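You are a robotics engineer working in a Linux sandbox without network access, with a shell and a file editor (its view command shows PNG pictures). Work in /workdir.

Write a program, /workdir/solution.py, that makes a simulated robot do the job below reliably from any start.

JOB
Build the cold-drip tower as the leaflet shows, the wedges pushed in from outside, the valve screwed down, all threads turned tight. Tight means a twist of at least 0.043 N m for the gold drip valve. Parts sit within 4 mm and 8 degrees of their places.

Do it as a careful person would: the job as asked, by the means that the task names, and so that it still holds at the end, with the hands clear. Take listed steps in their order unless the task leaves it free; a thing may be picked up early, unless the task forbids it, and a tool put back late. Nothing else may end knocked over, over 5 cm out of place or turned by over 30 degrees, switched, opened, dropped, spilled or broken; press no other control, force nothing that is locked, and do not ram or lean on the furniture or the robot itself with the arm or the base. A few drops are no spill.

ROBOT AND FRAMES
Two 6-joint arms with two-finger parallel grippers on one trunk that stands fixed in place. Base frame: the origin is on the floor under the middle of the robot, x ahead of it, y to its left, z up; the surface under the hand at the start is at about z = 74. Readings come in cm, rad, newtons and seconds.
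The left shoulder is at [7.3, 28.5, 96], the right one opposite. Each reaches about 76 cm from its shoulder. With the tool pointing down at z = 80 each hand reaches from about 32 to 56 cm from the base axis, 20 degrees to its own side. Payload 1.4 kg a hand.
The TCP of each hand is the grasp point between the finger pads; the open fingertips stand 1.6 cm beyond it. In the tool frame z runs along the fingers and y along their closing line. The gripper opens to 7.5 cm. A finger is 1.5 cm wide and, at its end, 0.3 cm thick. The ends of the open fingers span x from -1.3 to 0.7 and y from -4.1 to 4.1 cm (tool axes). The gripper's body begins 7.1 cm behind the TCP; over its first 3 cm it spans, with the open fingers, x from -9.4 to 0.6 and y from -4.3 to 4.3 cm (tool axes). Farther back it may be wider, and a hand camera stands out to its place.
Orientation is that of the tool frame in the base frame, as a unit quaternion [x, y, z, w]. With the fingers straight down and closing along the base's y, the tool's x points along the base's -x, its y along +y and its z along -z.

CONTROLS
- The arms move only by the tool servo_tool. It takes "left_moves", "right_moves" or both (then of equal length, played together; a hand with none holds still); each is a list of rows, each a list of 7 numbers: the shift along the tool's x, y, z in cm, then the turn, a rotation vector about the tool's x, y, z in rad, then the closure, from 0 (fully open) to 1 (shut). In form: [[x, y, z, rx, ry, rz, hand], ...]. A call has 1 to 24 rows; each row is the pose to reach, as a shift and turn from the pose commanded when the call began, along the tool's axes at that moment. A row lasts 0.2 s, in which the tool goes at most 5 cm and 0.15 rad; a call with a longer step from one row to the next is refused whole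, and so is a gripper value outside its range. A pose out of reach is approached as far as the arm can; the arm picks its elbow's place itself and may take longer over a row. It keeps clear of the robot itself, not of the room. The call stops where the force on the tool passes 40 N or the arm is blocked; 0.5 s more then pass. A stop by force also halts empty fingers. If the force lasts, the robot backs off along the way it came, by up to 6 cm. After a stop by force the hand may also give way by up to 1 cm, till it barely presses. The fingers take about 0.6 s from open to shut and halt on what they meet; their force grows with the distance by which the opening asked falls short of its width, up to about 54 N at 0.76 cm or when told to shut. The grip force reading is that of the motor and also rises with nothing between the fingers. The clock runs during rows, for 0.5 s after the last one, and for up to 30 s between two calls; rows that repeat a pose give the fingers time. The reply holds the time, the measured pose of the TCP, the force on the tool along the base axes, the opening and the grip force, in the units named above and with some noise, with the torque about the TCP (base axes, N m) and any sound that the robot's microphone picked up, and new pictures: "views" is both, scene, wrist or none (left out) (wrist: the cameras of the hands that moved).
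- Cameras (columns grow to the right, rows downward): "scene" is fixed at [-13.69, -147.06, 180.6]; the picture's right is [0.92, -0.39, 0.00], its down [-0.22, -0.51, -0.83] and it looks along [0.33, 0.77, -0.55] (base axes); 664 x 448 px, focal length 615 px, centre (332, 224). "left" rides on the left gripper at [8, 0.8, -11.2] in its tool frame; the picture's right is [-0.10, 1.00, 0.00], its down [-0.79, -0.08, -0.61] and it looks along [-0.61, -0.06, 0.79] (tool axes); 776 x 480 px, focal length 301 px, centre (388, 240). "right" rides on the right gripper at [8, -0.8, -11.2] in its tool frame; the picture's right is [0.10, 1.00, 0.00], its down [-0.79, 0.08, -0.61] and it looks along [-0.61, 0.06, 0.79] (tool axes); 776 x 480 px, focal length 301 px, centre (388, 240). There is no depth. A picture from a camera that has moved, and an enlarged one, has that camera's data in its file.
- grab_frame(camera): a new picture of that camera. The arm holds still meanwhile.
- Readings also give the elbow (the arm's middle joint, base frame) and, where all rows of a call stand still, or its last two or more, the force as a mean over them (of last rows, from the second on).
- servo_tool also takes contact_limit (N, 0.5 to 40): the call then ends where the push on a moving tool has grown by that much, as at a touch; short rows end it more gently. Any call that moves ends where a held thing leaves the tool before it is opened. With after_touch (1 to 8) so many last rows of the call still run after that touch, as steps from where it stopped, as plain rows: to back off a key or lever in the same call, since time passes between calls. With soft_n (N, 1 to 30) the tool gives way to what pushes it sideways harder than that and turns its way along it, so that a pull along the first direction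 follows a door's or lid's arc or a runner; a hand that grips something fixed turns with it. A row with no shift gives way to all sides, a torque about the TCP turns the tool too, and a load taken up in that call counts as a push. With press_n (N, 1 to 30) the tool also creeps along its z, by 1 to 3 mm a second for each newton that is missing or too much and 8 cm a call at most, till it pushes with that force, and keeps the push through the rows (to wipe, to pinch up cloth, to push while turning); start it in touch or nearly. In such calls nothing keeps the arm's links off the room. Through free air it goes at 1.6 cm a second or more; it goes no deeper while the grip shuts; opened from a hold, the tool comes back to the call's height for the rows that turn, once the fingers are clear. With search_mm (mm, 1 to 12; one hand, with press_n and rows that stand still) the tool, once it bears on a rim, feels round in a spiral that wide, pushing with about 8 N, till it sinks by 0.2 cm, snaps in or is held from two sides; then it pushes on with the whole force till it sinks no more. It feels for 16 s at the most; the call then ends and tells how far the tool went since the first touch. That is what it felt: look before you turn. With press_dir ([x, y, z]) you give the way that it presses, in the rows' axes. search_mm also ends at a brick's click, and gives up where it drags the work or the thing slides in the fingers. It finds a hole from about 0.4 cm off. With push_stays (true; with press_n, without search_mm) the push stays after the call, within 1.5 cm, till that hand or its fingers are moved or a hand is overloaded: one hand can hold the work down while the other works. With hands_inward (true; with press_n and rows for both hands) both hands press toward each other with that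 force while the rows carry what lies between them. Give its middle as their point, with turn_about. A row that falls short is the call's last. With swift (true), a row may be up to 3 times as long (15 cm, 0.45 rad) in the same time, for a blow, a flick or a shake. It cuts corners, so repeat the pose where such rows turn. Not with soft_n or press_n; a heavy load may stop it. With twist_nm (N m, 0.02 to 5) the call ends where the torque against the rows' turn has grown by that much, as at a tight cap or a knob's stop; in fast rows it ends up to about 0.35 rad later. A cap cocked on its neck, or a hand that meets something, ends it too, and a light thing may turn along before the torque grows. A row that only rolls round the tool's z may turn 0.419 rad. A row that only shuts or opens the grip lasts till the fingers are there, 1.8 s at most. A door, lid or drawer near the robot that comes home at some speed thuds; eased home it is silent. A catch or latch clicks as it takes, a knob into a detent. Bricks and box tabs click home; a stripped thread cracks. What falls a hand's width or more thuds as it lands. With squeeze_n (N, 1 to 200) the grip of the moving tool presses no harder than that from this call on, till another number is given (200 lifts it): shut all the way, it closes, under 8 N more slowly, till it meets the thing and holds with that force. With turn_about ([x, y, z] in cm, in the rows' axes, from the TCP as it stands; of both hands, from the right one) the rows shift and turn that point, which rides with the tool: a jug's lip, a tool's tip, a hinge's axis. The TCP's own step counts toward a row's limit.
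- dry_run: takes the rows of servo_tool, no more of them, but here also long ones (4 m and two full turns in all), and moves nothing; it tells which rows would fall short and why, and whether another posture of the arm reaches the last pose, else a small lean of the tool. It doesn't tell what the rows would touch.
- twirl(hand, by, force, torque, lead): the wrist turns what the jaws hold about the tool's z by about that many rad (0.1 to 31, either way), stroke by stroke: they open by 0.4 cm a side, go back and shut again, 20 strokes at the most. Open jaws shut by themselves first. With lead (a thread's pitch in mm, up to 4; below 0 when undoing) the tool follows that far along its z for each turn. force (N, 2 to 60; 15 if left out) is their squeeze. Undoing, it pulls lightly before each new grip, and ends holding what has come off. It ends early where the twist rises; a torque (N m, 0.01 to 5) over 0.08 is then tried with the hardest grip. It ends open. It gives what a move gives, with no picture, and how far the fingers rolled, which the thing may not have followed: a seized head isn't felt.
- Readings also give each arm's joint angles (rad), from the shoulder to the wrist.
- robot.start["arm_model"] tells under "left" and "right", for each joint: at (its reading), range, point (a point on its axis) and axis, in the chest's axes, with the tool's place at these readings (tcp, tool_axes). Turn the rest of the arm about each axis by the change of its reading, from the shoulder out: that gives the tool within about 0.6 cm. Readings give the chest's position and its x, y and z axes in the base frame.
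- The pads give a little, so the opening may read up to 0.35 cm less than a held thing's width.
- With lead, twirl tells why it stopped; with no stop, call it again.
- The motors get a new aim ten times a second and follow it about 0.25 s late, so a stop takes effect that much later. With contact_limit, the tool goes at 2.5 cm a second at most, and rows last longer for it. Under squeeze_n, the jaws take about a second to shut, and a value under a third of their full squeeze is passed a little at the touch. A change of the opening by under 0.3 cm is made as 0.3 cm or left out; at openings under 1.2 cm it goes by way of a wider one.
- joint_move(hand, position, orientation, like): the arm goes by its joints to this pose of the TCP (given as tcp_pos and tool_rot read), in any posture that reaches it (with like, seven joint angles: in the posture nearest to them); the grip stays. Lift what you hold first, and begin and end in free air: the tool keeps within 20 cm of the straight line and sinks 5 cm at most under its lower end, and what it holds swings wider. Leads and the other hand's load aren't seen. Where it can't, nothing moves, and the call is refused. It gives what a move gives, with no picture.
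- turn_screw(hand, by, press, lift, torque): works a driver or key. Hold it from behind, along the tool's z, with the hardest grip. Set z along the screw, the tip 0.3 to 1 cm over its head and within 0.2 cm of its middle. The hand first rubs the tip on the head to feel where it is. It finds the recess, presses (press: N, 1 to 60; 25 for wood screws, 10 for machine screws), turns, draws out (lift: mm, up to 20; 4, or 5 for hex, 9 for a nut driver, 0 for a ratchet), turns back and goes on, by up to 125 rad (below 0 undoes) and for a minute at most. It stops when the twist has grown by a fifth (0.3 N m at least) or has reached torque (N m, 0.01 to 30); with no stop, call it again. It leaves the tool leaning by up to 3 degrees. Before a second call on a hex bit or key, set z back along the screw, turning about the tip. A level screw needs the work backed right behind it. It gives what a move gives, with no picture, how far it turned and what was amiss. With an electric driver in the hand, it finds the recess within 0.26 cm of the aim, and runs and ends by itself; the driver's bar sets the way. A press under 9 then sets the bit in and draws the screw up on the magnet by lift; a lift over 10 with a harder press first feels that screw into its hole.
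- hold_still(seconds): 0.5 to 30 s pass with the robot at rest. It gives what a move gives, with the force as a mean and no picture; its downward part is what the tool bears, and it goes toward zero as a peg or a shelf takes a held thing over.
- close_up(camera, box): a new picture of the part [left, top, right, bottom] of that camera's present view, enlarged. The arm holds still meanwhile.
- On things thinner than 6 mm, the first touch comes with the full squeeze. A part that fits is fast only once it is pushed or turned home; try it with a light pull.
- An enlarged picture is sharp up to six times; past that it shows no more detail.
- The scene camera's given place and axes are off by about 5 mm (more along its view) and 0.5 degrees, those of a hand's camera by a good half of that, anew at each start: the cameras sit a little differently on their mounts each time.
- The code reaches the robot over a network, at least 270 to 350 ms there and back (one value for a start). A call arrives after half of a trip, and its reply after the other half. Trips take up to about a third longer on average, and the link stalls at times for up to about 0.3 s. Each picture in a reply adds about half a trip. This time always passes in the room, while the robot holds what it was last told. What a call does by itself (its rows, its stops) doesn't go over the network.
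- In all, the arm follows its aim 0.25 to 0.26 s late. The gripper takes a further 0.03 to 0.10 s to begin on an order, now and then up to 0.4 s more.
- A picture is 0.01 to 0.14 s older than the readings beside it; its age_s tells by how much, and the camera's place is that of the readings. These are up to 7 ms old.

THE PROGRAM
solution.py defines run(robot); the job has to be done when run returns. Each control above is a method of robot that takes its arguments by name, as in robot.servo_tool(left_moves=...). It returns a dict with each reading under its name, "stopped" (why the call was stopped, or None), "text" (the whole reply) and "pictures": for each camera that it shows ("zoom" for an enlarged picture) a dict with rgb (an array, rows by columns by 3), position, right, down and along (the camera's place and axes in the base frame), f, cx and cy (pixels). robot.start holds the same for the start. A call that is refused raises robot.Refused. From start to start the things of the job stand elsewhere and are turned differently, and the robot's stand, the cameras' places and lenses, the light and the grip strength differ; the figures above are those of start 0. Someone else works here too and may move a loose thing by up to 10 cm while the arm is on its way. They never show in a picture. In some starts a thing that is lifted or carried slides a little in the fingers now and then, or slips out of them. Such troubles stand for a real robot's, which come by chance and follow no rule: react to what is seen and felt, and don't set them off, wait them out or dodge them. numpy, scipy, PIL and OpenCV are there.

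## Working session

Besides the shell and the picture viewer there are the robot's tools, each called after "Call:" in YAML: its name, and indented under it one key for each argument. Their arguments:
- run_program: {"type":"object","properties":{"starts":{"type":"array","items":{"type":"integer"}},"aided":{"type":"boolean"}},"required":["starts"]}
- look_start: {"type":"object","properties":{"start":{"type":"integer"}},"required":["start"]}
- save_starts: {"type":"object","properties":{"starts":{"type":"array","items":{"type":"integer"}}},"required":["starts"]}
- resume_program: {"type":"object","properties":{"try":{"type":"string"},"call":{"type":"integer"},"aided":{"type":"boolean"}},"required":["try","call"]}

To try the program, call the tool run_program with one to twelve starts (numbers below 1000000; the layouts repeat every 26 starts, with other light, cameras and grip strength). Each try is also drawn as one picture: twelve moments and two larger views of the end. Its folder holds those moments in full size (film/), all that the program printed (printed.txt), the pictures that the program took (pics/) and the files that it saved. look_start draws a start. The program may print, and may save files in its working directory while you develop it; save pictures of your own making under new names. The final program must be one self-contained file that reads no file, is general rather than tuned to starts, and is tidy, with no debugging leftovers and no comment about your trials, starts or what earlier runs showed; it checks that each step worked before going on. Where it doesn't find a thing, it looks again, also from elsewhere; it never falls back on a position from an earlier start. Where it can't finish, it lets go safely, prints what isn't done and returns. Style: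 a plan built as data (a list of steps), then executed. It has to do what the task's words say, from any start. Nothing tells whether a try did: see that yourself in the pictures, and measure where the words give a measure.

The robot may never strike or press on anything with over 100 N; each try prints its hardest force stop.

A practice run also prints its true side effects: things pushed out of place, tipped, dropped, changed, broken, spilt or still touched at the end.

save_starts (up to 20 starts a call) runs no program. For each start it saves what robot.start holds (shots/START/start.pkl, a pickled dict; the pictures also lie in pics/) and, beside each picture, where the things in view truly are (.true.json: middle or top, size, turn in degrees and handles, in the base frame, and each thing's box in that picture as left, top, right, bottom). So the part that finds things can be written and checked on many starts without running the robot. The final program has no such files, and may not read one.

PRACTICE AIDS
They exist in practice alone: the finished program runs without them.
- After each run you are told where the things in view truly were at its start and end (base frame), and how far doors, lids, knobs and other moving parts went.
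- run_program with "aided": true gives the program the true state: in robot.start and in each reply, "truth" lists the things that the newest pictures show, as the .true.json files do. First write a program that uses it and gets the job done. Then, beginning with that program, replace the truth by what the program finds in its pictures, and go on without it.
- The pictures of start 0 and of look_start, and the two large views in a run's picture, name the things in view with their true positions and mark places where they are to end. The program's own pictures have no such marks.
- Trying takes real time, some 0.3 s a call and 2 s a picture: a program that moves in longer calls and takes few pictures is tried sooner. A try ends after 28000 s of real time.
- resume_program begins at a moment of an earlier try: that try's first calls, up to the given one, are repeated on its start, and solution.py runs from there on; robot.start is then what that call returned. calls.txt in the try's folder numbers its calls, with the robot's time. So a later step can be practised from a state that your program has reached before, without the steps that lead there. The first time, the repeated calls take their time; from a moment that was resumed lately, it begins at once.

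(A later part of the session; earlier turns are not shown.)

```bash
cd /workdir && cat src/65_handling.py
```

```text
# ---------------------------------------------------------------- picking and placing

def obstacles(world, *without):
    return {thing: thing.pose for thing in world.things if thing not in without}


def clear_of(arm, space, tool, directions, least=0.0):
    """The nearest pose that is well clear of everything, by the roomiest straight way from a tool pose along one of some directions."""
    distances, best = np.arange(0, 16.1, 1.0), (-np.inf, tool)
    for rank, direction in enumerate(directions):
        tools = np.array([shifted(tool, distance * direction) for distance in distances])
        joints = arm.solve(tools)
        margin, room = arm.margin(joints), space.clearance(np.nan_to_num(joints))
        fine = np.cumprod((margin > min(0.02, margin[0] - 0.01)) & (room > min(room[0], 0.6) - 0.2))
        risk = np.cumsum(0.5 * np.exp(-np.maximum(room, 0) / 0.45) * (distances > 0))
        merit = np.minimum(room, 2.5) - risk - 0.02 * distances - 0.3 * np.maximum(least - distances, 0) - 0.25 * min(rank, 2)
        merit -= 99 * (1 - fine) + 2 * (room < 1)
        best = max(best, (merit.max(), tools[merit.argmax()]), key=lambda option: option[0])
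    return best[1]


def back_away(arm, least=0.0):
    """Draws a hand, with what it holds, straight back from what is near it."""
    for directions, distance in (([Z] if arm.held else [-arm.pose[:3, 2]], least), ([Z, -arm.pose[:3, 2], *level_ways(arm.pose)], 0)):
        goal = clear_of(arm, space_for(arm), arm.pose, directions, distance)
        if np.linalg.norm(difference(goal, arm.pose)) > 0.5:
            arm.glide(goal, 5.0, free=False)


def take_bearings(arm, besides=()):
    """Makes sure of where a hand is by the things that its camera sees; gives that view."""
    view = arm.world.picture(arm.camera)
    if not arm.world.landmarks(view, besides=besides):
        arm.tool.unsettle(0.015)
        arm.world.landmarks(view, besides=besides)
    return view


def sight(world, camera, thing, may_be_hidden=False):
    """Finds a thing near its believed place; a loose thing that is not there is forgotten."""
    for eye in (camera, world.scene):
        view = world.picture(eye, thing.surroundings())
        seen, loose = world.follow(view, thing, (1.5, 4, 9)), thing not in world.placed.values()
        if seen is not None:
            break
    if seen is None and may_be_hidden:
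        return
    if not seen or loose and world.misread(view, thing):
        if loose:
            world.forget(thing)
        raise Trouble(f'the {thing.kind} is not where it was')


def track_base(world):
    """Finds the tower's base near its believed place, or else wherever a camera shows it; tells whether it did."""
    base, cameras = world.placed['base'], [world.left.camera, world.right.camera, world.scene]
    if any(world.follow(world.picture(camera, base.surroundings(8)), base, (1, 5, 25)) for camera in cameras):
        return True
    before = base.pose
    for view in map(world.picture, cameras[::-1]):
        for guess in sightings(view, 'base', view.mask):
            yaw = yaw_of(before) + wrap(yaw_of(guess) - yaw_of(before), np.pi)
            base.put(None, resting('base', *guess[:2, 3], yaw), resting_doubt('base', guess))
            if world.follow(view, base, (1,), lenience=-0.2):
                return True
    base.put(None, before, resting_doubt('base', before))
    return False


def find_tower(world):
    """Makes sure that the tower stands where it is believed to."""
    before = world.placed['base'].pose
    if not track_base(world):
        raise Trouble('the tower is not to be seen')
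    if np.linalg.norm(difference(world.placed['base'].pose, before) * (1, 1, 1, 10, 10, 10)) > 1:
        raise Trouble('the tower has moved')


def roll_call(world, view, part):
    """Makes sure that the things around a part are where they were; one that was moved may now be in the hand's way."""
    views, base = [view], world.placed.get('base')
    for thing in world.things:
        missed_in_vain = np.linalg.norm(thing.middle - world.last_seen.get(thing.kind, 0)) < 1.5
        if thing is part or thing.parent or thing.kind in ('leaflet', 'rest') or missed_in_vain or not thing.certain:
            continue
        if np.linalg.norm((thing.middle - part.middle)[:2]) < 38:
            best = max(world.evidence(view, thing) for view in views)
            if best < 0.48 and not any(view.shows(view.project(thing.corners)[0]).all() for view in views[1:]):
                views.append(world.picture(world.scene, thing.surroundings(), 3.0))
                best = max(best, world.evidence(views[-1], thing))
            if 0 <= best < 0.42 and thing is base:
                find_tower(world)
            elif 0 <= best < 0.42:
                world.forget(thing)
                raise Trouble(f'the {thing.kind} has been moved')


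def steer(arm, frame, goal, look, weights, tries, free=True):
    """Moves an arm until a frame that rides on it is at a goal, and looks after each move; tells whether it got there."""
    for _ in range(tries):
        error = difference(goal(), frame.pose)
        if np.abs(weights @ error).max() > 5 and np.linalg.norm(error * (1, 1, 1, 10, 10, 10)) > 0.7:
            arm.glide(goal() @ inverse(frame.pose) @ arm.pose, 3.0, free)
        else:
            arm.trim(error, frame.pose[:3, 3], weights, free)
        look()
        if np.abs(weights @ difference(goal(), frame.pose)).max() < 1:
            return True
    return False


def tolerances(across, along, lean, yaw, way=Z):
    """Weights that bring an error of a pose below one where it is within these bounds."""
    return block_diag(np.eye(3) / across + np.outer(way, way) * (1 / along - 1 / across), np.diag([1 / lean, 1 / lean, 1 / yaw]))


def reach_for(arm, thing, grasp, opening):
    """Brings the open fingers around a thing."""
    world, tool = arm.world, thing.pose @ grasp.tool
    make_room(arm, arm.solve(tool))
    arm.grip(opening)
    travel(arm, arm.solve(clear_of(arm, space_for(arm), tool, [-tool[:3, 2]], least=8.0)))
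    roll_call(world, take_bearings(arm, [thing]), thing)
    sight(world, arm.camera, thing)
    planned, needed = space_for(arm, [thing]).clearance(np.nan_to_num(arm.solve(np.array([tool, thing.pose @ grasp.tool]))))
    if needed < min(planned, 0.3) - 0.7:
        raise Trouble(f'there is no room to take the {thing.kind} that way')
    for distance, across, tries, most in ((STANDOFF, 0.5, 1, 2.0), (2.2, 0.25, 3, 0.55), (0.0, 0.16, 4, 0.5)):
        if distance < np.linalg.norm(difference(thing.pose @ grasp.tool, arm.pose)[:3]) - 1 or not distance:
            steer(arm, arm.tool, lambda: backed(thing.pose @ grasp.tool, distance),
                  lambda: sight(world, arm.camera, thing, may_be_hidden=True), tolerances(across, across, 0.03, 0.03), tries)
            if np.linalg.norm(difference(backed(thing.pose @ grasp.tool, distance), arm.pose)[:3]) > most:
                raise Trouble(f'the fingers do not get to the {thing.kind}')


def close_on(arm, thing, grasp, squeeze):
    arm.grip(0.0, squeeze)
    if abs(arm.opening + 0.1 - grasp.width) > 0.5:
        arm.grip(opening_for(grasp))
        thing.loosen(doubt(0.5, 0.05) if thing.parent else resting_doubt(thing.kind, thing.pose, 1.2))
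        raise Trouble(f'the fingers missed the {thing.kind}')


def pick(thing, move):
    """Takes a thing and lifts it clear."""
    arm, grasp = move.arm, move.grasp
    thing.local = thing.local @ move.turn
    reach_for(arm, thing, grasp, opening_for(grasp))
    close_on(arm, thing, grasp, SQUEEZES.get(thing.kind, 25))
    in_mortise = thing.kind == 'wedge' and thing.parent
    thing.attach(arm.tool)
    thing.local = shifted(thing.local, -(thing.local @ grasp.tool)[1, 3] * Y)
    thing.loosen(doubt(0.1, 0.02, yaw=0.35 if grasp.rough and thing.kind == 'wedge' else 0.02,
                       pivot=arm.pose[:3, 3] - thing.pose[:3, 3]))
    arm.take(thing, grasp)
    arm.world.fallen.discard(thing.kind)
    if grasp.rough and thing.shape.round:
        thing.loosen(doubt(0.25, 0.12, pivot=carry(arm.pose, PAD) - thing.pose[:3, 3]))
    if in_mortise:
        arm.glide(shifted(arm.pose, -1.5 * thing.pose[:3, 0]), 3.0, free=False)
    arm.glide(shifted(arm.pose, 3 * Z), 3.0, free=False)
    back_away(arm)
    see_held(arm, first=True)


def may_have_slid(arm):
    arm.held.loosen(doubt(0.025, 0.004, pivot=arm.pose[:3, 3] - arm.held.pose[:3, 3]))


def view_held(arm):
    """A close view of what a hand holds, with room for a tall thing's having slid down."""
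    thing = arm.held
    return arm.world.picture(arm.camera, np.vstack([thing.surroundings(0.3), thing.corners - 1.8 * (thing.kind in TALL) * Z]))


def find_slide(arm, view):
    """Looks whether a tall thing hangs lower or higher between the fingers than believed; tells by how much."""
    def merit(fit):
        return fit.support + 0.4 * view.level_support(thing.shape, fit.pose)

    thing, pad = arm.held, carry(arm.pose, PAD)
    if thing.kind not in TALL:
        return 0.0
    so_far = max(pad[2] - carry(thing.pose @ arm.hold.tool, PAD)[2], 0)
    slides = np.arange(-round(2 * so_far) / 2, np.clip(thing.corners[:, 2].max() - pad[2] + 1.0, 1.0, 3.6), 0.5)
    swings = (0.0,) if view.source is arm.camera else np.linspace(-0.18, 0.18, 7)
    leeway = doubt(0.15, 0.02, rise=0.3, pivot=pad - thing.pose[:3, 3])
    starts = [about(pad, angle * arm.pose[:3, 1]) @ shifted(thing.pose, -slide * Z) for slide in slides for angle in swings]
    fit = max((arm.world.fit(view, thing.shape, start, leeway, thing)[0] for start in starts), key=merit)
    if np.linalg.norm(difference(fit.pose, thing.pose)[:3]) < 0.6 or fit.support < 0.35 or merit(fit) < 1.17 and not thing.shape.clear:
        return 0.0
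    slide = np.linalg.norm(carry(fit.pose @ inverse(thing.pose), pad) - pad)
    thing.put(arm.tool, fit.pose, leeway)
    return slide


def find_swing(arm, view):
    """Looks whether a long thing has swung about the fingers' closing line."""
    def fit_at(angle):
        return arm.world.fit(view, thing.shape, about(pad, angle * arm.pose[:3, 1]) @ thing.pose, leeway, thing)[0]

    thing, pad = arm.held, carry(arm.pose, PAD)
    if thing.kind in ('valve', 'base', *SHELVES):
        leeway = doubt(0.25, 0.03, pivot=pad - thing.pose[:3, 3])
        needed = max(fit_at(0.0).support + 0.08, 0.75)
        best = max(map(fit_at, np.linspace(-0.24, 0.24, 13) if needed < 0.9 else [0.0]), key=lambda fit: fit.support)
        if best.support > needed and best.length > 8:
            thing.put(arm.tool, best.pose, leeway)


def see_held(arm, first=False):
    """Measures how a thing sits in the fingers, and makes sure that they hold it well.

    An upright shows only its edge to the hand's camera; after the first look, its sliding is left to the other hand's."""
    may_have_slid(arm)
    view = view_held(arm)
    slide = find_slide(arm, view) if first or arm.held.kind != 'upright' else 0.0
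    find_swing(arm, view)
    if (arm.world.follow(view, arm.held) is False or slide > 1.1) and arm.held.kind != 'upright':
        arm.slip()


def set_back(arm):
    """Sets a thing that is badly held back where it was taken."""
    thing, before = arm.held, arm.taken_at @ inverse(arm.hold.tool)
    goal = shifted(arm.taken_at, max((before - arm.taken_at @ thing.local)[2, 3] - 0.2, 0.3) * Z)
    if np.linalg.norm(difference(goal, arm.pose) * (1, 1, 0, 10, 10, 10)) > 2:
        travel(arm, arm.solve(clear_of(arm, space_for(arm), goal, [Z], least=4.0)))
    arm.glide(goal, 3.0, free=False)
    arm.release(opening_for(arm.hold))
    thing.put(None, before, doubt(0.6, 0.02, rise=0.2, yaw=0.2))


def mend_hold(arm):
    """Sees to a thing that has slipped: it has left the fingers, or they have caught it again."""
    arm.world.call('hold_still', seconds=1.5)
    arm.world.fallen.add(arm.held.kind)
    arm.gripped = arm.opening
    if arm.opening < 0.25:
        arm.world.forget(arm.held)
        return arm.release(0.0)
    find_slide(arm, view_held(arm))
    if arm.held.kind != 'upright':
        set_back(arm)
    arm.slipped = False


def vantages(arm, focus):
    """Postures, and their camera poses, from which a point shows clear of the fingers."""
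    joints = np.random.default_rng(1).uniform((-1.9, -0.8, -1.0, -2.6, -1.3, -1.9), (1.9, 1.6, 1.35, -0.2, 1.3, 1.9), (30000, 6))
    joints[0] = arm.joints
    cameras = arm.tool.outer @ chain(joints)[:, 6] @ arm.camera.local
    rays = focus - cameras[:, :3, 3]
    right, down, ahead = (rays[:, None] @ cameras[:, :3, :3])[:, 0].T
    distance = np.linalg.norm(rays, axis=1)
    dip = -rays[:, 2] / distance
    usable = (distance > 17) & (distance < 48) & (dip > 0.14) & (dip < 0.75) & (np.abs(right) < ahead - 6) & (down > 5 - 0.78 * ahead)
    usable &= (down < -0.15 * ahead - 3) | (down < 0.1 * ahead) & (np.abs(right) > 0.35 * ahead + 5)
    return joints[usable], cameras[usable]


def promise(view, shape, where, foci):
    """The information about a shape's pose, about the middle of some points, that close pictures of these would give."""
    points, tangents, length = view.edges(shape, where, gap=2.0, most=120)
    near = cdist(carry(where, points), foci).min(1) < 6
    if near.sum() < 4:
        return np.zeros((6, 6))
    slope = view.normals(shape, where, points[near], tangents[near])[2]
    slope[:, 3:6] += cross(where[:3, 3] - foci.mean(0), slope[:, :3])
    blur = 0.15 + 0.025 * view.focal / np.linalg.norm(foci.mean(0) - view.camera[:3, 3])
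    return size_aside(slope.T @ slope * min(length / len(points), 25 / near.sum()) / blur ** 2)


def watch_from_aside(arm, foci, part, entry, supports, postures):
    """Takes an arm's camera to where it best measures a part, at an entry pose, against its supports.

    The other arm is going to pass the postures.  Tells whether there is such a place."""
    world, busy, focus = arm.world, arm.world.other(arm), foci.mean(0)
    joints, cameras = vantages(arm, focus)
    centres, radii = busy.balls(postures[-1])
    ray = unit(focus - carry(busy.tool.outer @ chain(postures[-1])[0, 6], busy.camera.local[:3, 3]))
    rays = focus - cameras[:, :3, 3]
    merits = (np.linalg.norm(cross(ray, unit(rays) * (1, 1, 0)), axis=1) + 0.5) / np.sqrt(np.linalg.norm(rays, axis=1))
    merits *= np.exp(-0.06 * np.abs(joints - arm.joints).sum(1)) * (space_for(arm).clearance(joints, 4.0) > 3.5)
    known = np.linalg.inv(9 * part.doubt_from(supports[0], part.pose[:3, 3]) + doubt(0.1, 0.01))
    poses, options = {**obstacles(world), part: entry}, []
    for i in itertools.islice((i for i in np.argsort(-merits) if merits[i] and apart(arm, joints[i], busy, postures) > 7), 50):
        view = View(arm.camera.lens, cameras[i])
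        view.balls, promises = np.column_stack([centres[0], np.maximum(radii, 0.3)]), []
        for thing in (part, *supports):
            view.solids = [(other.shape, where) for other, where in poses.items() if other is not thing]
            promises.append(promise(view, thing.shape, poses[thing], foci))
        own, place = promises[0], sum(promises[1:]) + np.linalg.inv(doubt(0.3, 0.006))
        left = np.diag(np.linalg.inv(known + own @ np.linalg.solve(own + place, place)))
        options.append((left @ (1, 1, 0.5, 9, 9, 9 * (not part.shape.round)) / np.sqrt(merits[i]), i))
    for _, i in sorted(options)[:3]:
        try:
            travel(arm, joints[i])
            return True
        except Blocked:
            continue
    return False


class Seating:
    """Steers a part, which an arm holds, into a seat."""

    def __init__(self, arm, thing, seat):
        self.arm, self.seat, self.world, self.thing = arm, seat, arm.world, thing
        self.supports = self.world.all('rack') if seat.name == 'the rack' else [self.world.placed[name] for name in seat.on]
        self.cameras, self.offset, self.mouth = [arm.camera], np.zeros(3), seat.gates[0][0]
        self.near_enough, self.misses = 0.45 if self.mouth > 2 and not seat.short else 0.3, 0

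    def goal(self, out, lift=0.0):
        return shifted(seat_pose(self.seat, self.world.poses(), out), self.offset + lift * Z)

    def way(self):
        return self.goal(0)[:3, :3] @ self.seat.way

    def out(self):
        """How far the part still is from home."""
        return (self.thing.pose[:3, 3] - self.goal(0)[:3, 3]) @ self.way()

    def aside(self):
        """How far the part is from the line along which it is to go home."""
        return np.linalg.norm(cross(self.thing.pose[:3, 3] - self.goal(0)[:3, 3], self.way()))

    def hang(self):
        """How far the higher of a shelf's slots is above its middle."""
        return SLOT_AT * abs(self.thing.pose[2, 0]) * (self.seat.on == UPRIGHTS)

    def caught(self):
        """Whether a wedge or the valve is so far in that drawing it back could drag the tower along."""
        return self.seat.short > 0 and self.out() < 1.75 * self.seat.short + 0.3 and self.aside() < 0.6

    def dropped_in(self):
        """Whether the part has left the fingers where it can only fall into its seat."""
        return self.arm.has_lost_hold() and self.way()[2] > 0.9 and self.out() < self.mouth + 0.8 and self.aside() < 0.6

    def tool_at(self, out, lift=0.0):
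        return self.goal(out, lift) @ inverse(self.thing.local)

    def foci(self, out):
        """Where the part, some way out, meets each of its supports."""
        if self.seat.on == UPRIGHTS:
            return np.array([carry(support.pose @ self.seat.local, out * Z) for support in self.supports])
        return self.goal(out)[None, :3, 3]

    def follow_part(self, view, steadied):
        """Observes the part; one that is not where it should be may have swung or slid in the fingers."""
        upright = self.thing.kind == 'upright'
        seen = self.world.follow(view, self.thing, (1, 3) if steadied else (1, 3, 7), lenience=-0.08 if steadied and upright else 0.0)
        if seen is False and self.arm.held and not (upright and view.source is self.arm.camera):
            (find_slide if upright else find_swing)(self.arm, view)
        return seen

    def look(self):
        """Measures the part and its supports in close views from each camera; tells whether the part was seen."""
        if self.arm.held:
            may_have_slid(self.arm)
        for support in self.supports:
            support.jostle()
        mouths = self.foci(min(self.out(), self.mouth))
        offset = self.thing.pose[:3, 3] + 1.5 * self.way() - mouths.mean(0)
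        reach = np.vstack([np.eye(3), -np.eye(3)]) * (4.5 if self.supports else self.thing.shape.radius + 3)
        supports_seen, part_seen = [], []
        for camera, mouth in itertools.product(self.cameras, mouths):
            view = self.world.picture(camera, np.vstack([mouth + reach, mouth + offset + reach]))
            supports_seen += [self.world.follow(view, support, (1,) if support.shape.clear else (1, 3)) for support in self.supports]
            part_seen.append(self.follow_part(view, steadied=self.arm.held and camera is not self.arm.camera and part_seen[0]))
        if False in supports_seen and True not in supports_seen:
            find_tower(self.world)
        lost, unconfirmed = (False in seen and True not in seen for seen in (part_seen, part_seen[-len(mouths):]))
        self.misses = self.misses + 1 + lost if lost or unconfirmed else 0
        if self.arm.held and self.misses > 4:
            raise Trouble(f'the {self.thing.kind} is not to be seen in the fingers')
        return True in part_seen

    def call_observer(self, observer, entry, postures):
        """Has a free hand's camera look on while the other arm passes some postures."""
        if watch_from_aside(observer, self.foci(self.mouth), self.thing, entry, self.supports, postures):
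            take_bearings(observer, [self.thing])
            self.cameras += [observer.camera] * (observer.camera not in self.cameras)

    def approach(self):
        """Carries the part to near the seat's mouth, where both hands' cameras see it."""
        arm, world, seat, thing = self.arm, self.world, self.seat, self.thing
        hold = arm.hold._replace(tool=inverse(thing.local))
        costs = giving_costs(arm, seat, world.poses(), obstacles(world, thing), [hold])[0]
        if costs.min() > bearable_cost(world):
            raise Awkward(f'the {thing.kind} cannot go into its place as it is held')
        thing.local = thing.local @ inverse(turns_of(thing.kind)[costs.argmin()])
        hover = self.tool_at(self.mouth + 0.5, HOVER)
        space, home = Space(arm, obstacles(world, thing), load=load_of(arm)), self.tool_at(seat.short)
        start = clear_of(arm, space, hover, [Z, self.way(), -hover[:3, 2], *level_ways(hover)])
        postures = arm.solve(np.array([start, backed(home, STANDOFF), home, self.tool_at(self.mouth)]))
        postures = postures[np.isfinite(postures).all(1)]
        make_room(arm, postures)
        travel(arm, arm.solve(start))
        see_held(arm)
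        roll_call(world, take_bearings(arm, [thing]), thing)
        self.look()
        if self.supports:
            self.call_observer(world.other(arm), self.goal(self.mouth + 0.3), postures)
            self.look()

    def weights(self, across, along):
        shape = self.thing.shape
        reach = max(shape.high[0], 2.5)
        lean = np.clip(across / max(reach, shape.high[2] / 2), 0.015, 0.05)
        return tolerances(across, along, lean, 0.2 if shape.round else max(across / reach, 0.01), self.way())

    def go(self, out, across, along, tries, free, lift=0.0):
        return steer(self.arm, self.thing, lambda: self.goal(out, lift), self.look, self.weights(across, along), tries, free)

    def drop_through(self, gate, across, end, free):
        """Passes an upright gate by the shoulder alone, from a start on the slanted line along which that moves the part."""
        arm = self.arm
        slant = jacobian(arm.tool.outer @ arm.tool.frames, self.thing.pose[:3, 3])[:, 1]
        weights = self.weights(across, 0.2)
        weights[:, 2] += weights @ (np.eye(6)[2] - slant / slant[2])
        steer(arm, self.thing, lambda: nudged(self.goal(gate), 0.4 * slant / slant[2]), self.look, weights, 8, free)
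        for beyond in (0.0, 0.0, 0.4):
            if not beyond or self.out() + self.hang() < gate - 0.07:
                arm.jog(np.eye(6)[1] * (end - beyond - self.out() - self.hang()) / slant[2], free=False)
                self.look()
            if self.out() + self.hang() < end + 0.25:
                return True
        return False

    def slide_through(self, gate, across, end, free):
        """Passes a level gate along the shelf that leads to it."""
        if self.out() < gate + 0.1:
            self.go(gate + 0.4, 0.3, 0.25, 2, free)
        self.go(gate + 0.4, 0.2, 0.25, 3, free, lift=0.45)
        self.go(gate + 0.3, across, 0.2, 6, free=False)
        return self.advance(end, across)

    def advance(self, out, across):
        """Goes on along the way, past guides that may touch; tells whether the part came along."""
        first = self.out() - (0.9 if self.out() - out > 2.2 and self.seat.on == UPRIGHTS else 0)
        for stage in np.linspace(first, out, 2 + int(abs(first - out) / 3)):
            for _ in range(3):
                if self.out() > stage + 0.2 and self.hang() < 0.25:
                    self.go(stage, across, 0.1, 1, free=False)
            if self.out() + self.hang() > stage + 0.7:
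                return False
        return self.out() < out + self.near_enough - 0.02 and self.aside() < 0.8

    def enter(self):
        """Lines the part up at each gate and moves it through; where it sticks, it draws back and tries a little aside."""
        gates, way, held_as = self.seat.gates, self.way(), self.thing.local
        through = self.drop_through if way[2] > 0.9 else self.slide_through
        self.go(self.mouth + 0.5, 0.3, 0.4, 3, free=True, lift=HOVER)
        for (gate, across), end in zip(gates, [later + 0.4 for later, _ in gates[1:]] + [self.seat.short + 0.02]):
            for attempt in range(8):
                spread = min(across + 0.06, 0.16) * np.sqrt(max(attempt - 1, 0))
                self.offset = spread * turn(way * attempt * 2.4) @ unit(cross(way, np.ones(3)))
                passed = through(gate, across, max(gate - 0.4, end), gate == self.mouth and not attempt) and self.advance(end, 0.15)
                if passed or self.caught() or not self.supports and self.out() < 0.8:
                    break
                swung = self.thing.kind in SHELVES and np.linalg.norm(difference(self.thing.local, held_as)[3:]) > 0.12
                if swung or attempt == (7 if self.supports else 1):
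                    raise Trouble(f'the {self.thing.kind} does not go into its place')

    def withdraw(self):
        """Draws the part straight back out of its seat; tells whether it has come free."""
        def inside():
            return self.out() < self.mouth and self.aside() < 2

        with contextlib.suppress(Trouble):
            if inside():
                self.arm.glide(shifted(self.arm.pose, (self.mouth + 0.8 - self.out() + self.hang()) * self.way()), 3.0, free=False)
        return not inside()

    def look_from_aside(self):
        """Takes one hand's camera, and if need be the other's, to where it sees the part; tells whether one did."""
        for arm in (self.arm, self.world.other(self.arm)):
            self.call_observer(arm, self.thing.pose, self.world.other(arm).joints[None])
            if self.look():
                return True
        return False

    def check(self, short):
        """Makes sure that the part, once let go, sits in its seat or no more than some way short of it."""
        world, thing, seen = self.world, self.thing, self.look() and not self.misses
        if not seen and self.out() > short + 1:
            thing.put(thing.parent, self.goal(0), doubt(0.2, 0.03))
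        if not (seen or self.supports and self.look_from_aside()):
            if thing not in world.placed.values():
                world.forget(thing)
            raise Trouble(f'the {thing.kind} is not to be seen in its place')
        error = difference(self.goal(np.clip(self.out(), 0, short)), thing.pose)
        astray = abs(error[:3] @ self.way()) > self.near_enough + 0.02 or self.aside() > (0.7 if self.mouth > 2 else 0.35)
        if self.supports and astray or np.linalg.norm(error[3:5]) > (15 if short else 6) * DEG:
            raise Trouble(f'the {thing.kind} does not sit in its place')
        if len(self.seat.on) == 1 and not short:
            thing.slot = self.seat.local if thing.kind == 'upright' else None
            firmness = np.linalg.inv(doubt(0.08, 0.01, rise=0.02, yaw=1.0 if thing.shape.round else 0.02))
            slope = thing.slope(thing.pose[:3, 3]) - self.supports[0].slope(thing.pose[:3, 3])
            world.belief.update(slope, firmness, firmness @ error)


def let_go(arm, onto=None):
    thing = arm.held
    arm.release(opening_for(arm.hold, letting_go=True))
    thing.attach(onto)
    thing.loosen(doubt(0.12, 0.02))


def place(arm, seat):
    """Puts what an arm holds into a seat and draws the hand back."""
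    world, thing, seating = arm.world, arm.held, Seating(arm, arm.held, seat)
    seating.approach()
    try:
        seating.enter()
    except Trouble:
        if seating.dropped_in():
            thing.put(arm.tool, seating.goal(seat.short), doubt(0.3, 0.03))
        elif not seating.caught() and seating.withdraw():
            raise
    seating.offset = np.zeros(3)
    let_go(arm, world.placed['base'] if seat.on else None)
    back_away(arm)
    seating.check(1.75 * seat.short)
    if seat.on:
        world.placed[seat.name] = thing
```

```bash
cd /workdir && cat src/70_site.py src/75_jobs.py; sed -n 1,30p src/40_belief.py; grep -n "class Trouble" -A22 src/*.py | head -60
```

```text
# ---------------------------------------------------------------- choosing where to build

Standin = namedtuple('Standin', 'name shape')
Rehearsal = namedtuple('Rehearsal', 'cost aside giving')
Rehearsal.__doc__ = "What building at a site costs, the parts to put aside first, and each kind's costs at its seat."
STOPOVER_COST = 2.5
NEAREST_X, SITE_GAP = 19.0, 1.5
HARDEST_FIRST = ('first wedge', 'second wedge', 'short shelf', 'long shelf', 'valve', 'lid')


def room_at(shape, where, things):
    """The gap between a shape at a pose and the nearest of some things."""
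    back = inverse(where)
    return min([shape.distance(carry(back @ there, thing.shape.hull)).min() for thing, there in things.items()
                if np.linalg.norm(carry(back @ there, thing.shape.middle) - shape.middle) < shape.radius + thing.shape.radius + 6] + [6.0])


def move_cost(arms, kind, taking, giving):
    """The cost of bringing a part, directly or by way of the table."""
    detour = np.min(taking) + np.min(giving) + STOPOVER_COST if kind != 'upright' else np.inf
    return min(best_move(arms, kind, taking, giving).cost, detour)


def movable(thing):
    """Whether a thing is a part that lies flat on the table and may be put aside."""
    return thing.kind in GRASPS and thing.kind not in ('upright', 'valve') and thing.pose[2, 3] < TABLE + 0.3


def clearing_costs(world, loose):
    """What it costs to put each movable part aside before the building begins."""
    return {thing: min(np.min([taking_costs(arm, thing, where, obstacles(world, thing)) for arm in world.arms]), 40) + STOPOVER_COST + 1
            for thing, where in loose.items() if movable(thing)}


def remoteness(x, y):
    """How far a spot lies from the middle of the area in which both hands work best."""
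    return np.hypot((x - 33) / 6, (y + 6) / 11)


def rehearse(world, site, loose, clearing, limit=np.inf):
    """Goes through the building at a site among the loose things in thought, until the cost passes a limit."""
    aside = [thing for thing in clearing if room_at(SHAPES['base'], site, {thing: loose[thing]}) < SITE_GAP]
    total, poses, rooms, givings = remoteness(*site[:2, 3]) ** 2 + sum(clearing[thing] for thing in aside), {'base': site}, {}, {}
    things = {**{thing: where for thing, where in loose.items() if thing not in aside}, Standin('base', SHAPES['base']): site}
    for name, seat in SEATS.items():
        part = next((thing for thing in things if thing in loose and thing.kind == seat.kind), None)
        things = {thing: where for thing, where in things.items() if thing is not part}
        rooms[name], poses[name] = (part, things), seat_pose(seat, poses)
        things = {**things, Standin(name, SHAPES[seat.kind]): poses[name]}
    for name in sorted(SEATS, key=lambda name: name not in HARDEST_FIRST):
        part, things = rooms[name]
        giving = givings[SEATS[name].kind] = [giving_costs(arm, SEATS[name], poses, things) for arm in world.arms]
        cost = np.min(giving)
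        total += 20 * (cost > TOO_COSTLY)
        if part and cost < TOO_COSTLY:
            early = clearing.get(part, np.inf) + cost
            cost = move_cost(world.arms, part.kind, [taking_costs(arm, part, part.pose, things) for arm in world.arms], giving)
            cost += 4 * (cost > TOO_COSTLY)
            aside += [part] * bool(early < min(cost, 30) - 1)
            cost = min(cost, early)
        total += min(cost, 30)
        if total > limit:
            return Rehearsal(np.inf, aside, givings)
    for name in ('first wedge', 'second wedge'):
        total += min(np.min([clamping_costs(arm, poses[name], rooms[name][1]) for arm in world.arms]), 20)
    return Rehearsal(total + best_stroke(world.arms, poses['valve'], rooms['lid'][1])[0], aside, givings)


def footprint(kind, yaw):
    """The corners of a thing that rests over the origin, seen from above."""
    return carry(resting(kind, 0, 0, yaw), SHAPES[kind].corners)[:, :2]


def gaps_from(kind, spots, yaw, points):
    """How far, seen from above, a thing that rests at each of some spots is from each of some points."""
    half, axes = np.ptp(footprint(kind, 0.0), axis=0) / 2, turn(Z * yaw)[:2, :2]
    rounding = 0 if KINDS[kind].turns else half[0]
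    return np.linalg.norm(np.maximum(np.abs((spots @ axes)[:, None] - points[:, :2] @ axes) - half + rounding, 0), axis=2) - rounding


def unlike_ones(kind, options, apart, turned):
    """The spots and turns of ranked options, best first, without those that are close to a better one."""
    chosen, period = np.zeros((0, 3)), 2 * np.pi / max(KINDS[kind].turns, 1)
    for _, *spot in sorted(options):
        if (np.hypot(np.linalg.norm(chosen[:, :2] - spot[:2], axis=1) / apart, wrap(chosen[:, 2] - spot[2], period) / turned) > 1).all():
            chosen = np.vstack([chosen, spot])
            yield spot


def sites(world, loose):
    """Poses for the base, each unlike those before it; first the handy ones that have room around them and need little clearing."""
    spots, options = np.mgrid[25:53:1.5, -39:31:1.5].reshape(2, -1).T, []
    for yaw in np.arange(0, 180, 10) * DEG:
        corners = spots[:, None] + footprint('base', yaw)
        ranks = remoteness(*spots.T) + 0.3 * abs(np.cos(yaw)) + 99 * ~(world.within(corners, 0.7) & (corners[..., 0].min(1) > NEAREST_X))
        for thing, where in loose.items():
            points = carry(where, thing.shape.hull)
            gaps = gaps_from('base', spots, yaw, points)
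            crowding = 0.3 * np.exp(-np.maximum(gaps - 0.6 * np.minimum(points[:, 2] - TABLE, 8), 0).min(1) / 2.5)
            ranks += np.where(gaps.min(1) < SITE_GAP, 0.8 if movable(thing) else 99, crowding)
        options += [(rank, *spot, yaw) for rank, spot in zip(ranks, spots) if rank < 99]
    return (flat_pose(*site) for site in unlike_ones('base', options, 4.0, 0.3))


def stopovers(world, kind, things):
    """Free seats among some things, on the part of the table that things were seen on; first the handy and roomy ones."""
    if kind == 'upright':
        return [Seat('the rack', kind, (), slot, SEATS['first upright'].gates) for slot in world.free_rack_slots()]
    spots, options = np.mgrid[25:62:1.5, -54:55:1.5].reshape(2, -1).T, []
    points = np.unique(np.vstack([carry(where, thing.shape.hull)[:, :2] for thing, where in things.items()]).round(1), axis=0)
    for yaw in np.arange(0, 360 / (KINDS[kind].turns or 24), 15) * DEG:
        inner = spots[world.within(spots[:, None] + footprint(kind, yaw), -0.5)]
        gaps = gaps_from(kind, inner, yaw, points).min(1)
        ranks = np.hypot(inner[:, 0] - 37, np.abs(inner[:, 1]) - 15) + 12 * np.maximum(3 - gaps, 0)
        options += [(rank, *spot, yaw) for rank, spot, gap in zip(ranks, inner, gaps) if gap > 1]
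    return (on_table(kind, *spot) for spot in unlike_ones(kind, options, *((5.0, 0.5) if len(options) > 300 else (2.5, 0.3))))


def lying_stopovers(world, kind, things):
    """Free seats in which a vessel lies on its side, pointing each way."""
    spots = [seat.local[:2, 3] for seat in itertools.islice(stopovers(world, kind, things), 12 * (kind in TIPPED))]
    seats = [on_table(kind, *spot, yaw, tipped=True) for spot in spots for yaw in np.arange(12) * np.pi / 6]
    return [seat for seat in seats if room_at(SHAPES[kind], seat.local, things) > 1.5]


# ---------------------------------------------------------------- the steps

def loose_parts(world, kind):
    """The parts of a kind that are not in their places; looks for them if none is known."""
    for attempt in range(3):
        parts = [thing for thing in world.all(kind) if thing not in world.placed.values()]
        if parts:
            return [thing for thing in parts if thing.certain] or [max(parts, key=lambda thing: thing.credit)]
        look_again(world, kind, attempt)
    raise Trouble(f'the {kind} is not to be seen')


def plan_move(world, thing, seat):
    """The best first move toward a seat, and where it leads: to that seat, or to a stopover for a new grasp."""
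    things = obstacles(world, thing)
    taking = [taking_costs(arm, thing, thing.pose, things) for arm in world.arms]
    giving = [giving_costs(arm, seat, world.poses(), things) for arm in world.arms]
    move = best_move(world.arms, thing.kind, taking, giving)
    best, least = (move.cost, move, seat), np.min(taking) + np.min(giving) + STOPOVER_COST
    standing = itertools.islice(stopovers(world, thing.kind, things), 80 * (thing.kind != 'upright'))
    lying = lying_stopovers(world, thing.kind, things) if is_tipped(thing.kind, thing.pose) else []
    for stopover in itertools.chain(standing, lying):
        if best[0] < least + 2 or least > 3 * TOO_COSTLY:
            break
        there = [taking_costs(arm, thing, stopover.local, things) for arm in world.arms]
        move = best_move(world.arms, thing.kind, taking, there)
        cost = move.cost + best_move(world.arms, thing.kind, there, giving).cost + STOPOVER_COST
        best = min(best, (cost, move, stopover), key=lambda option: option[0])
    return best


def put_down(arm):
    """Sets what an arm holds on a free spot of the table."""
    world, thing = arm.world, arm.held
    hold, things = arm.hold._replace(tool=inverse(thing.local)), obstacles(world, thing)
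    seats = [*itertools.islice(stopovers(world, thing.kind, things), 100), *lying_stopovers(world, thing.kind, things)]
    tips = [carry(seat.local @ hold.tool, both_fingers(FINGER_PAD, arm.opening))[:, 2].min() for seat in seats]
    seats = [seat._replace(local=shifted(seat.local, max(TABLE + 0.2 - tip, 0) * Z)) for seat, tip in zip(seats, tips)]
    costs = [giving_costs(arm, seat, {}, things, [hold]).min() + 0.02 * rank + TOO_COSTLY * is_tipped(thing.kind, seat.local)
             for rank, seat in enumerate(seats)]
    if not seats:
        raise Trouble(f'there is no room for the {thing.kind} on the table')
    place(arm, seats[np.argmin(costs)])


def free_hands(world, kind):
    """Sets down whatever the hands hold that is not of a kind."""
    for arm in world.arms:
        if arm.held and arm.held.kind != kind:
            put_down(arm)


def fetch(world, seat):
    """Picks up a part for a seat; tells the arm, and the seat or the stopover to which it is to bring the part."""
    thing, (cost, move, goal) = min(((thing, plan_move(world, thing, seat)) for thing in loose_parts(world, seat.kind)),
                                    key=lambda option: option[1][0])
    if cost > OUT_OF_REACH and draw_in(world, thing, obstacles(world, thing)):
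        cost, move, goal = plan_move(world, thing, seat)
    if cost > bearable_cost(world) + TOO_COSTLY:
        raise Trouble(f'no hand can bring the {seat.kind} to its place')
    pick(thing, move)
    return move.arm, goal


def bring(world, seat):
    """Brings a part of the seat's kind into the seat."""
    free_hands(world, seat.kind)
    for _ in range(4):
        arm, goal = next(((arm, seat) for arm in world.arms if arm.held), None) or fetch(world, seat)
        try:
            place(arm, goal)
            if goal is seat:
                return
        except Awkward:
            put_down(arm)
    raise Trouble(f'the {seat.kind} cannot be taken in a way that suits its place')


def fit_part(world, name):
    bring(world, SEATS[name])


def put_aside(world, thing, giving):
    """Moves a part to a free spot away from the tower's site, from which it can later go on to its seat."""
    free_hands(world, None)
    things, tower = obstacles(world, thing), {Standin('base', SHAPES['base']): world.site}
    draw_in(world, thing, things)
    taking, options = [taking_costs(arm, thing, thing.pose, things) for arm in world.arms], []
    seats = (seat for seat in stopovers(world, thing.kind, things) if room_at(thing.shape, seat.local, tower) >= 6)
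    for seat in itertools.islice(seats, 100):
        there = [taking_costs(arm, thing, seat.local, things) for arm in world.arms]
        move, nearness = best_move(world.arms, thing.kind, taking, there), 20 / np.linalg.norm((seat.local - world.site)[:2, 3])
        options.append((move.cost + move_cost(world.arms, thing.kind, there, giving) + nearness ** 2, move, seat))
    if not options:
        raise Trouble(f'there is no room for the {thing.kind} on the table')
    _, move, seat = min(options, key=lambda option: option[0])
    if move.cost > 3 * TOO_COSTLY:
        raise Trouble(f'no hand can put the {thing.kind} aside')
    pick(thing, move)
    place(move.arm, seat)


def gather(world):
    """Draws in the parts that lie too far out, or too close to the robot, to be taken."""
    for thing in list(world.things):
        draw_in(world, thing, {}, TOO_COSTLY / 2)


def choose_site(world):
    """Settles where the hands can best build the tower; that may be where the base is."""
    base, = loose_parts(world, 'base')
    loose = obstacles(world, base)
    clearing = clearing_costs(world, loose)
    least, world.site = rehearse(world, base.pose, loose, clearing).cost - STOPOVER_COST, base.pose
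    for count, site in enumerate(itertools.islice(sites(world, loose), 50)):
        if count > 15 and least < 33:
            break
        cost = rehearse(world, site, loose, clearing, least).cost
        if cost < least:
            least, world.site = cost, site


def set_base(world):
    """Clears the site and puts the base there."""
    free_hands(world, 'base')
    base, = loose_parts(world, 'base')
    loose = obstacles(world, base)
    rehearsal = rehearse(world, world.site, loose, clearing_costs(world, loose))
    for thing in rehearsal.aside:
        put_aside(world, thing, rehearsal.giving[thing.kind])
    turned = abs(wrap(yaw_of(world.site) - yaw_of(base.pose), np.pi))
    if base.parent or turned > 0.05 or np.linalg.norm(difference(world.site, base.pose)[:2]) > 0.5:
        bring(world, on_table('base', *world.site[:2, 3], yaw_of(world.site)))
    world.placed['base'], = loose_parts(world, 'base')


# ---------------------------------------------------------------- what is known, and how well

class Trouble(Exception):
    """Something did not go as planned."""


class Blocked(Trouble):
    """An arm has no clear way, and has not moved."""


class Awkward(Trouble):
    """A part has to be put down and taken anew."""


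def doubt(shift, angle, rise=None, yaw=None, pivot=(0, 0, 0)):
    """The covariance of a pose with these deviations, for turns about a pivot that is offset from its origin."""
    rise, yaw = shift if rise is None else rise, angle if yaw is None else yaw
    lever = np.eye(6)
    lever[:3, 3:] = skew(pivot)
    return lever @ np.diag(np.array([shift, shift, rise, angle, angle, yaw]) ** 2) @ lever.T


class Belief:
    """A Kalman filter over the errors of all nodes; each node owns a slice of the covariance."""

    def __init__(self):
        self.covariance, self.nodes = np.zeros((0, 0)), []

src/40_belief.py:5:class Trouble(Exception):
src/40_belief.py-6-    """Something did not go as planned."""
src/40_belief.py-7-
src/40_belief.py-8-
src/40_belief.py-9-class Blocked(Trouble):
src/40_belief.py-10-    """An arm has no clear way, and has not moved."""
src/40_belief.py-11-
src/40_belief.py-12-
src/40_belief.py-13-class Awkward(Trouble):
src/40_belief.py-14-    """A part has to be put down and taken anew."""
src/40_belief.py-15-
src/40_belief.py-16-
src/40_belief.py-17-def doubt(shift, angle, rise=None, yaw=None, pivot=(0, 0, 0)):
src/40_belief.py-18-    """The covariance of a pose with these deviations, for turns about a pivot that is offset from its origin."""
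src/40_belief.py-19-    rise, yaw = shift if rise is None else rise, angle if yaw is None else yaw
src/40_belief.py-20-    lever = np.eye(6)
src/40_belief.py-21-    lever[:3, 3:] = skew(pivot)
src/40_belief.py-22-    return lever @ np.diag(np.array([shift, shift, rise, angle, angle, yaw]) ** 2) @ lever.T
src/40_belief.py-23-
src/40_belief.py-24-
src/40_belief.py-25-class Belief:
src/40_belief.py-26-    """A Kalman filter over the errors of all nodes; each node owns a slice of the covariance."""
src/40_belief.py-27-
```

```bash
cd /workdir && cat src/60_hands.py; cat tmp/ed.py; cat tmp/q73.py; ls; ls runs 2>/dev/null | tail -5
```

```text
# ---------------------------------------------------------------- moving about

def space_for(arm, without=(), opening=None):
    """The room as it is now, for an arm with what it holds."""
    world = arm.world
    things = {thing: thing.pose for thing in world.things if thing is not arm.held and thing not in without}
    return Space(arm, things, opening, load_of(arm), world.other(arm))


def travel(arm, joints):
    if np.isnan(joints).any():
        raise Trouble(f'the {arm.side} arm cannot reach there')
    try:
        way = space_for(arm).route(joints, 0.08)
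    except Blocked:
        back_away(arm, least=7)
        arm.snags.append(arm.tool.outer @ chain(joints)[0, 6])
        way = space_for(arm).route(joints, 0.025)
    for via in way:
        if np.abs(via - arm.joints).max() > 0.03:
            arm.swing_to(via)


def apart(arm, joints, other, other_joints):
    """The least distance between two arms over rows of their joint angles."""
    (centres, radii), (other_centres, other_radii) = arm.balls(joints), other.balls(other_joints)
    return (cdist(np.vstack(centres), np.vstack(other_centres)) - np.tile(radii, len(centres))[:, None]
            - np.tile(other_radii, len(other_centres))).min()


def park(arm):
    travel(arm, np.array([arm.outward * 1.1, -0.3, 0.45, -0.45, 0, 0]))


def make_room(arm, postures):
    """Parks the other arm if it is near an arm's way to some postures."""
    other, postures = arm.world.other(arm), np.nan_to_num(np.reshape(postures, (-1, 6)))
    if apart(other, other.joints, arm, np.vstack([np.linspace(arm.joints, postures[0], 4)[1:], postures])) < 12:
        park(other)


LOOKOUTS = ((32, 46, 96, 5, 6), (36, 34, 96, 20, 38), (32, 10, 96, -70, 22), (24, 40, 96, 5, -10), (44, 58, 102, 35, 30),
            (30, 30, 98, -95, 5), (44, 14, 98, -20, 22))


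def lookout(arm, spot):
    """A high posture from which the hand's camera sees a part of the arm's side of the table; it varies from attempt to attempt."""
    x, y, z, heading, tilt = spot + bool(arm.world.attempt) * arm.world.random.uniform((-4, -7, 0, -30, -10), (0, 7, 4, 30, 10))
    return arm.solve(pose((x, y * arm.outward, z), tool_axes(heading * arm.outward * DEG, tilt * DEG)))


def search_from_lookouts(world, least=0):
    """Takes each arm's camera to its lookouts, to the least number of them or until all things are known."""
    for arm in world.arms:
        park(arm)
    if world.missing():
        world.search_with(world.scene)
    for number, spot in enumerate(LOOKOUTS):
        for arm in world.arms:
            joints = lookout(arm, spot)
            if (number < least or world.missing()) and arm.margin(joints[None])[0] > 0:
                make_room(arm, joints)
                if space_for(arm).clearance(joints)[0] > 2.5:
                    travel(arm, joints)
                    world.search_with(arm.camera)


def look_again(world, kind, attempt):
    """Looks for a lost thing: first from where the cameras are, then from the lookouts, at last also for its having fallen."""
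    if attempt > 1:
        world.fallen.add(kind)
    if attempt:
        return search_from_lookouts(world)
    spot = world.last_seen.get(kind, np.zeros(3))
    for camera in sorted([arm.camera for arm in world.arms], key=lambda eye: np.linalg.norm(eye.pose[:3, 3] - spot))[:1] + [world.scene]:
        if kind in world.missing():
            world.search_with(camera)


def find_lost(world):
    """Looks for whatever has left its place, so that nothing is set down on it."""
    for kind, attempt in itertools.product(list(world.last_seen), range(2)):
        if len(world.all(kind)) < KINDS[kind].count:
            look_again(world, kind, attempt)


def assume_rest(world):
    """A rest that does not show is taken to lie square under the raised shelves."""
    raised = [thing for thing in world.things if thing.kind.endswith('shelf') and thing.pose[2, 3] > TABLE + 0.4]
    if raised:
        where = resting('rest', *np.mean([shelf.middle[:2] for shelf in raised], axis=0), yaw_of(raised[0].pose) + np.pi / 2)
        world.things.append(Thing(world.belief, 'rest', where, resting_doubt('rest', where, 2.0)))
        world.things[-1].certain = True


def survey(world):
    """Finds all things and calibrates the arms on them."""
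    for arm in world.arms:
        arm.resync()
        world.find_fingers(arm)
    world.scan(world.picture(world.scene), ['leaflet', 'base', *SHELVES, 'rack', 'upright'])
    search_from_lookouts(world, least=2)
    if len(world.missing()) > 3 + 2 * world.attempt:
        world.things = [thing for thing in world.things if thing.certain or thing.kind in ('rack', 'upright') and thing.credit > 0.8]
        for arm in world.arms:
            arm.tool.start_over()
        raise Trouble('the cameras do not agree on where the parts are')
    for kind in GRASPS:
        if len(world.all(kind)) < KINDS[kind].count and (world.attempt < 2 or kind in ('base', 'upright')):
            world.things = [thing for thing in world.things if thing.kind != 'rack' or world.all('upright')]
            raise Trouble(f'the {kind} is not to be seen')
    for leaflet in world.all('leaflet'):
        leaflet.certain = True
    if not world.all('rest'):
        assume_rest(world)
    found = [carry(thing.pose, thing.shape.hull)[:, :2] for thing in world.things if thing.certain and thing.kind != 'leaflet']
    world.area = np.percentile(np.vstack(found), (0, 100), axis=0)
def _p(f): return f if f.startswith('/') else '/workdir/'+f if '/' in f else '/workdir/src/'+f
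def sub(f,a,b,n=1):
    p=_p(f);s=open(p).read()
    assert s.count(a)>=1,(f,a[:60]);assert n!=1 or s.count(a)==1,('many',f,a[:60])
    open(p,'w').write(s.replace(a,b))
def between(f,a,b,new):
    p=_p(f);s=open(p).read();i=s.index(a);j=s.index(b,i+1) if b else len(s)
    open(p,'w').write(s[:i]+new+s[j:])
import sys,glob,time
exec(open('/workdir/tmp/lw.py').read())
w=load_world(glob.glob('/workdir/runs/043_start24/w_*look-over*')[0]);t,=w.all('short shelf');p0=t.local.copy()
print(t.middle,lean_of(t.pose)/DEG,[(x.kind,x.middle.round(1),round(yaw_of(x.pose)/DEG)) for x in w.things if x.kind in('rest','long shelf')])
for dx in map(float,sys.argv[1:]):
    t.local=shifted(p0,dx*X);things=obstacles(w,t);rake=RAKES[t.kind];t0=time.time()
    print('x',t.middle[0].round(2),'now %.1f %.1f'%(least_taking_cost(w,t,t.pose,{}),least_taking_cost(w,t,t.pose,things)))
    S=sorted([(least_taking_cost(w,t,drawn(t,0.7*s),{})+np.linalg.norm(s)/10+least_taking_cost(w,t,drawn(t,s),things),s) for s in free_shifts(w,t)],key=lambda o:o[0])
    for c,s in S[:11]:
        way=s+unit(s)*(-0.9-rake.touch);T,st=raking_poses(w.left,t,things,carry(t.pose,rake.point)+0.9*unit(s),way)
        print('   ',s[:2].round(1),'cost %.1f strain %.1f'%(c,st.min() if len(st) else 99))
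    print(time.time()-t0)
__pycache__
build.sh
dev.py
exp
pics
runs
shots
solution.py
src
start0
tmp
053_start123
053_start124
053_start125
053_start127
053_start128
```

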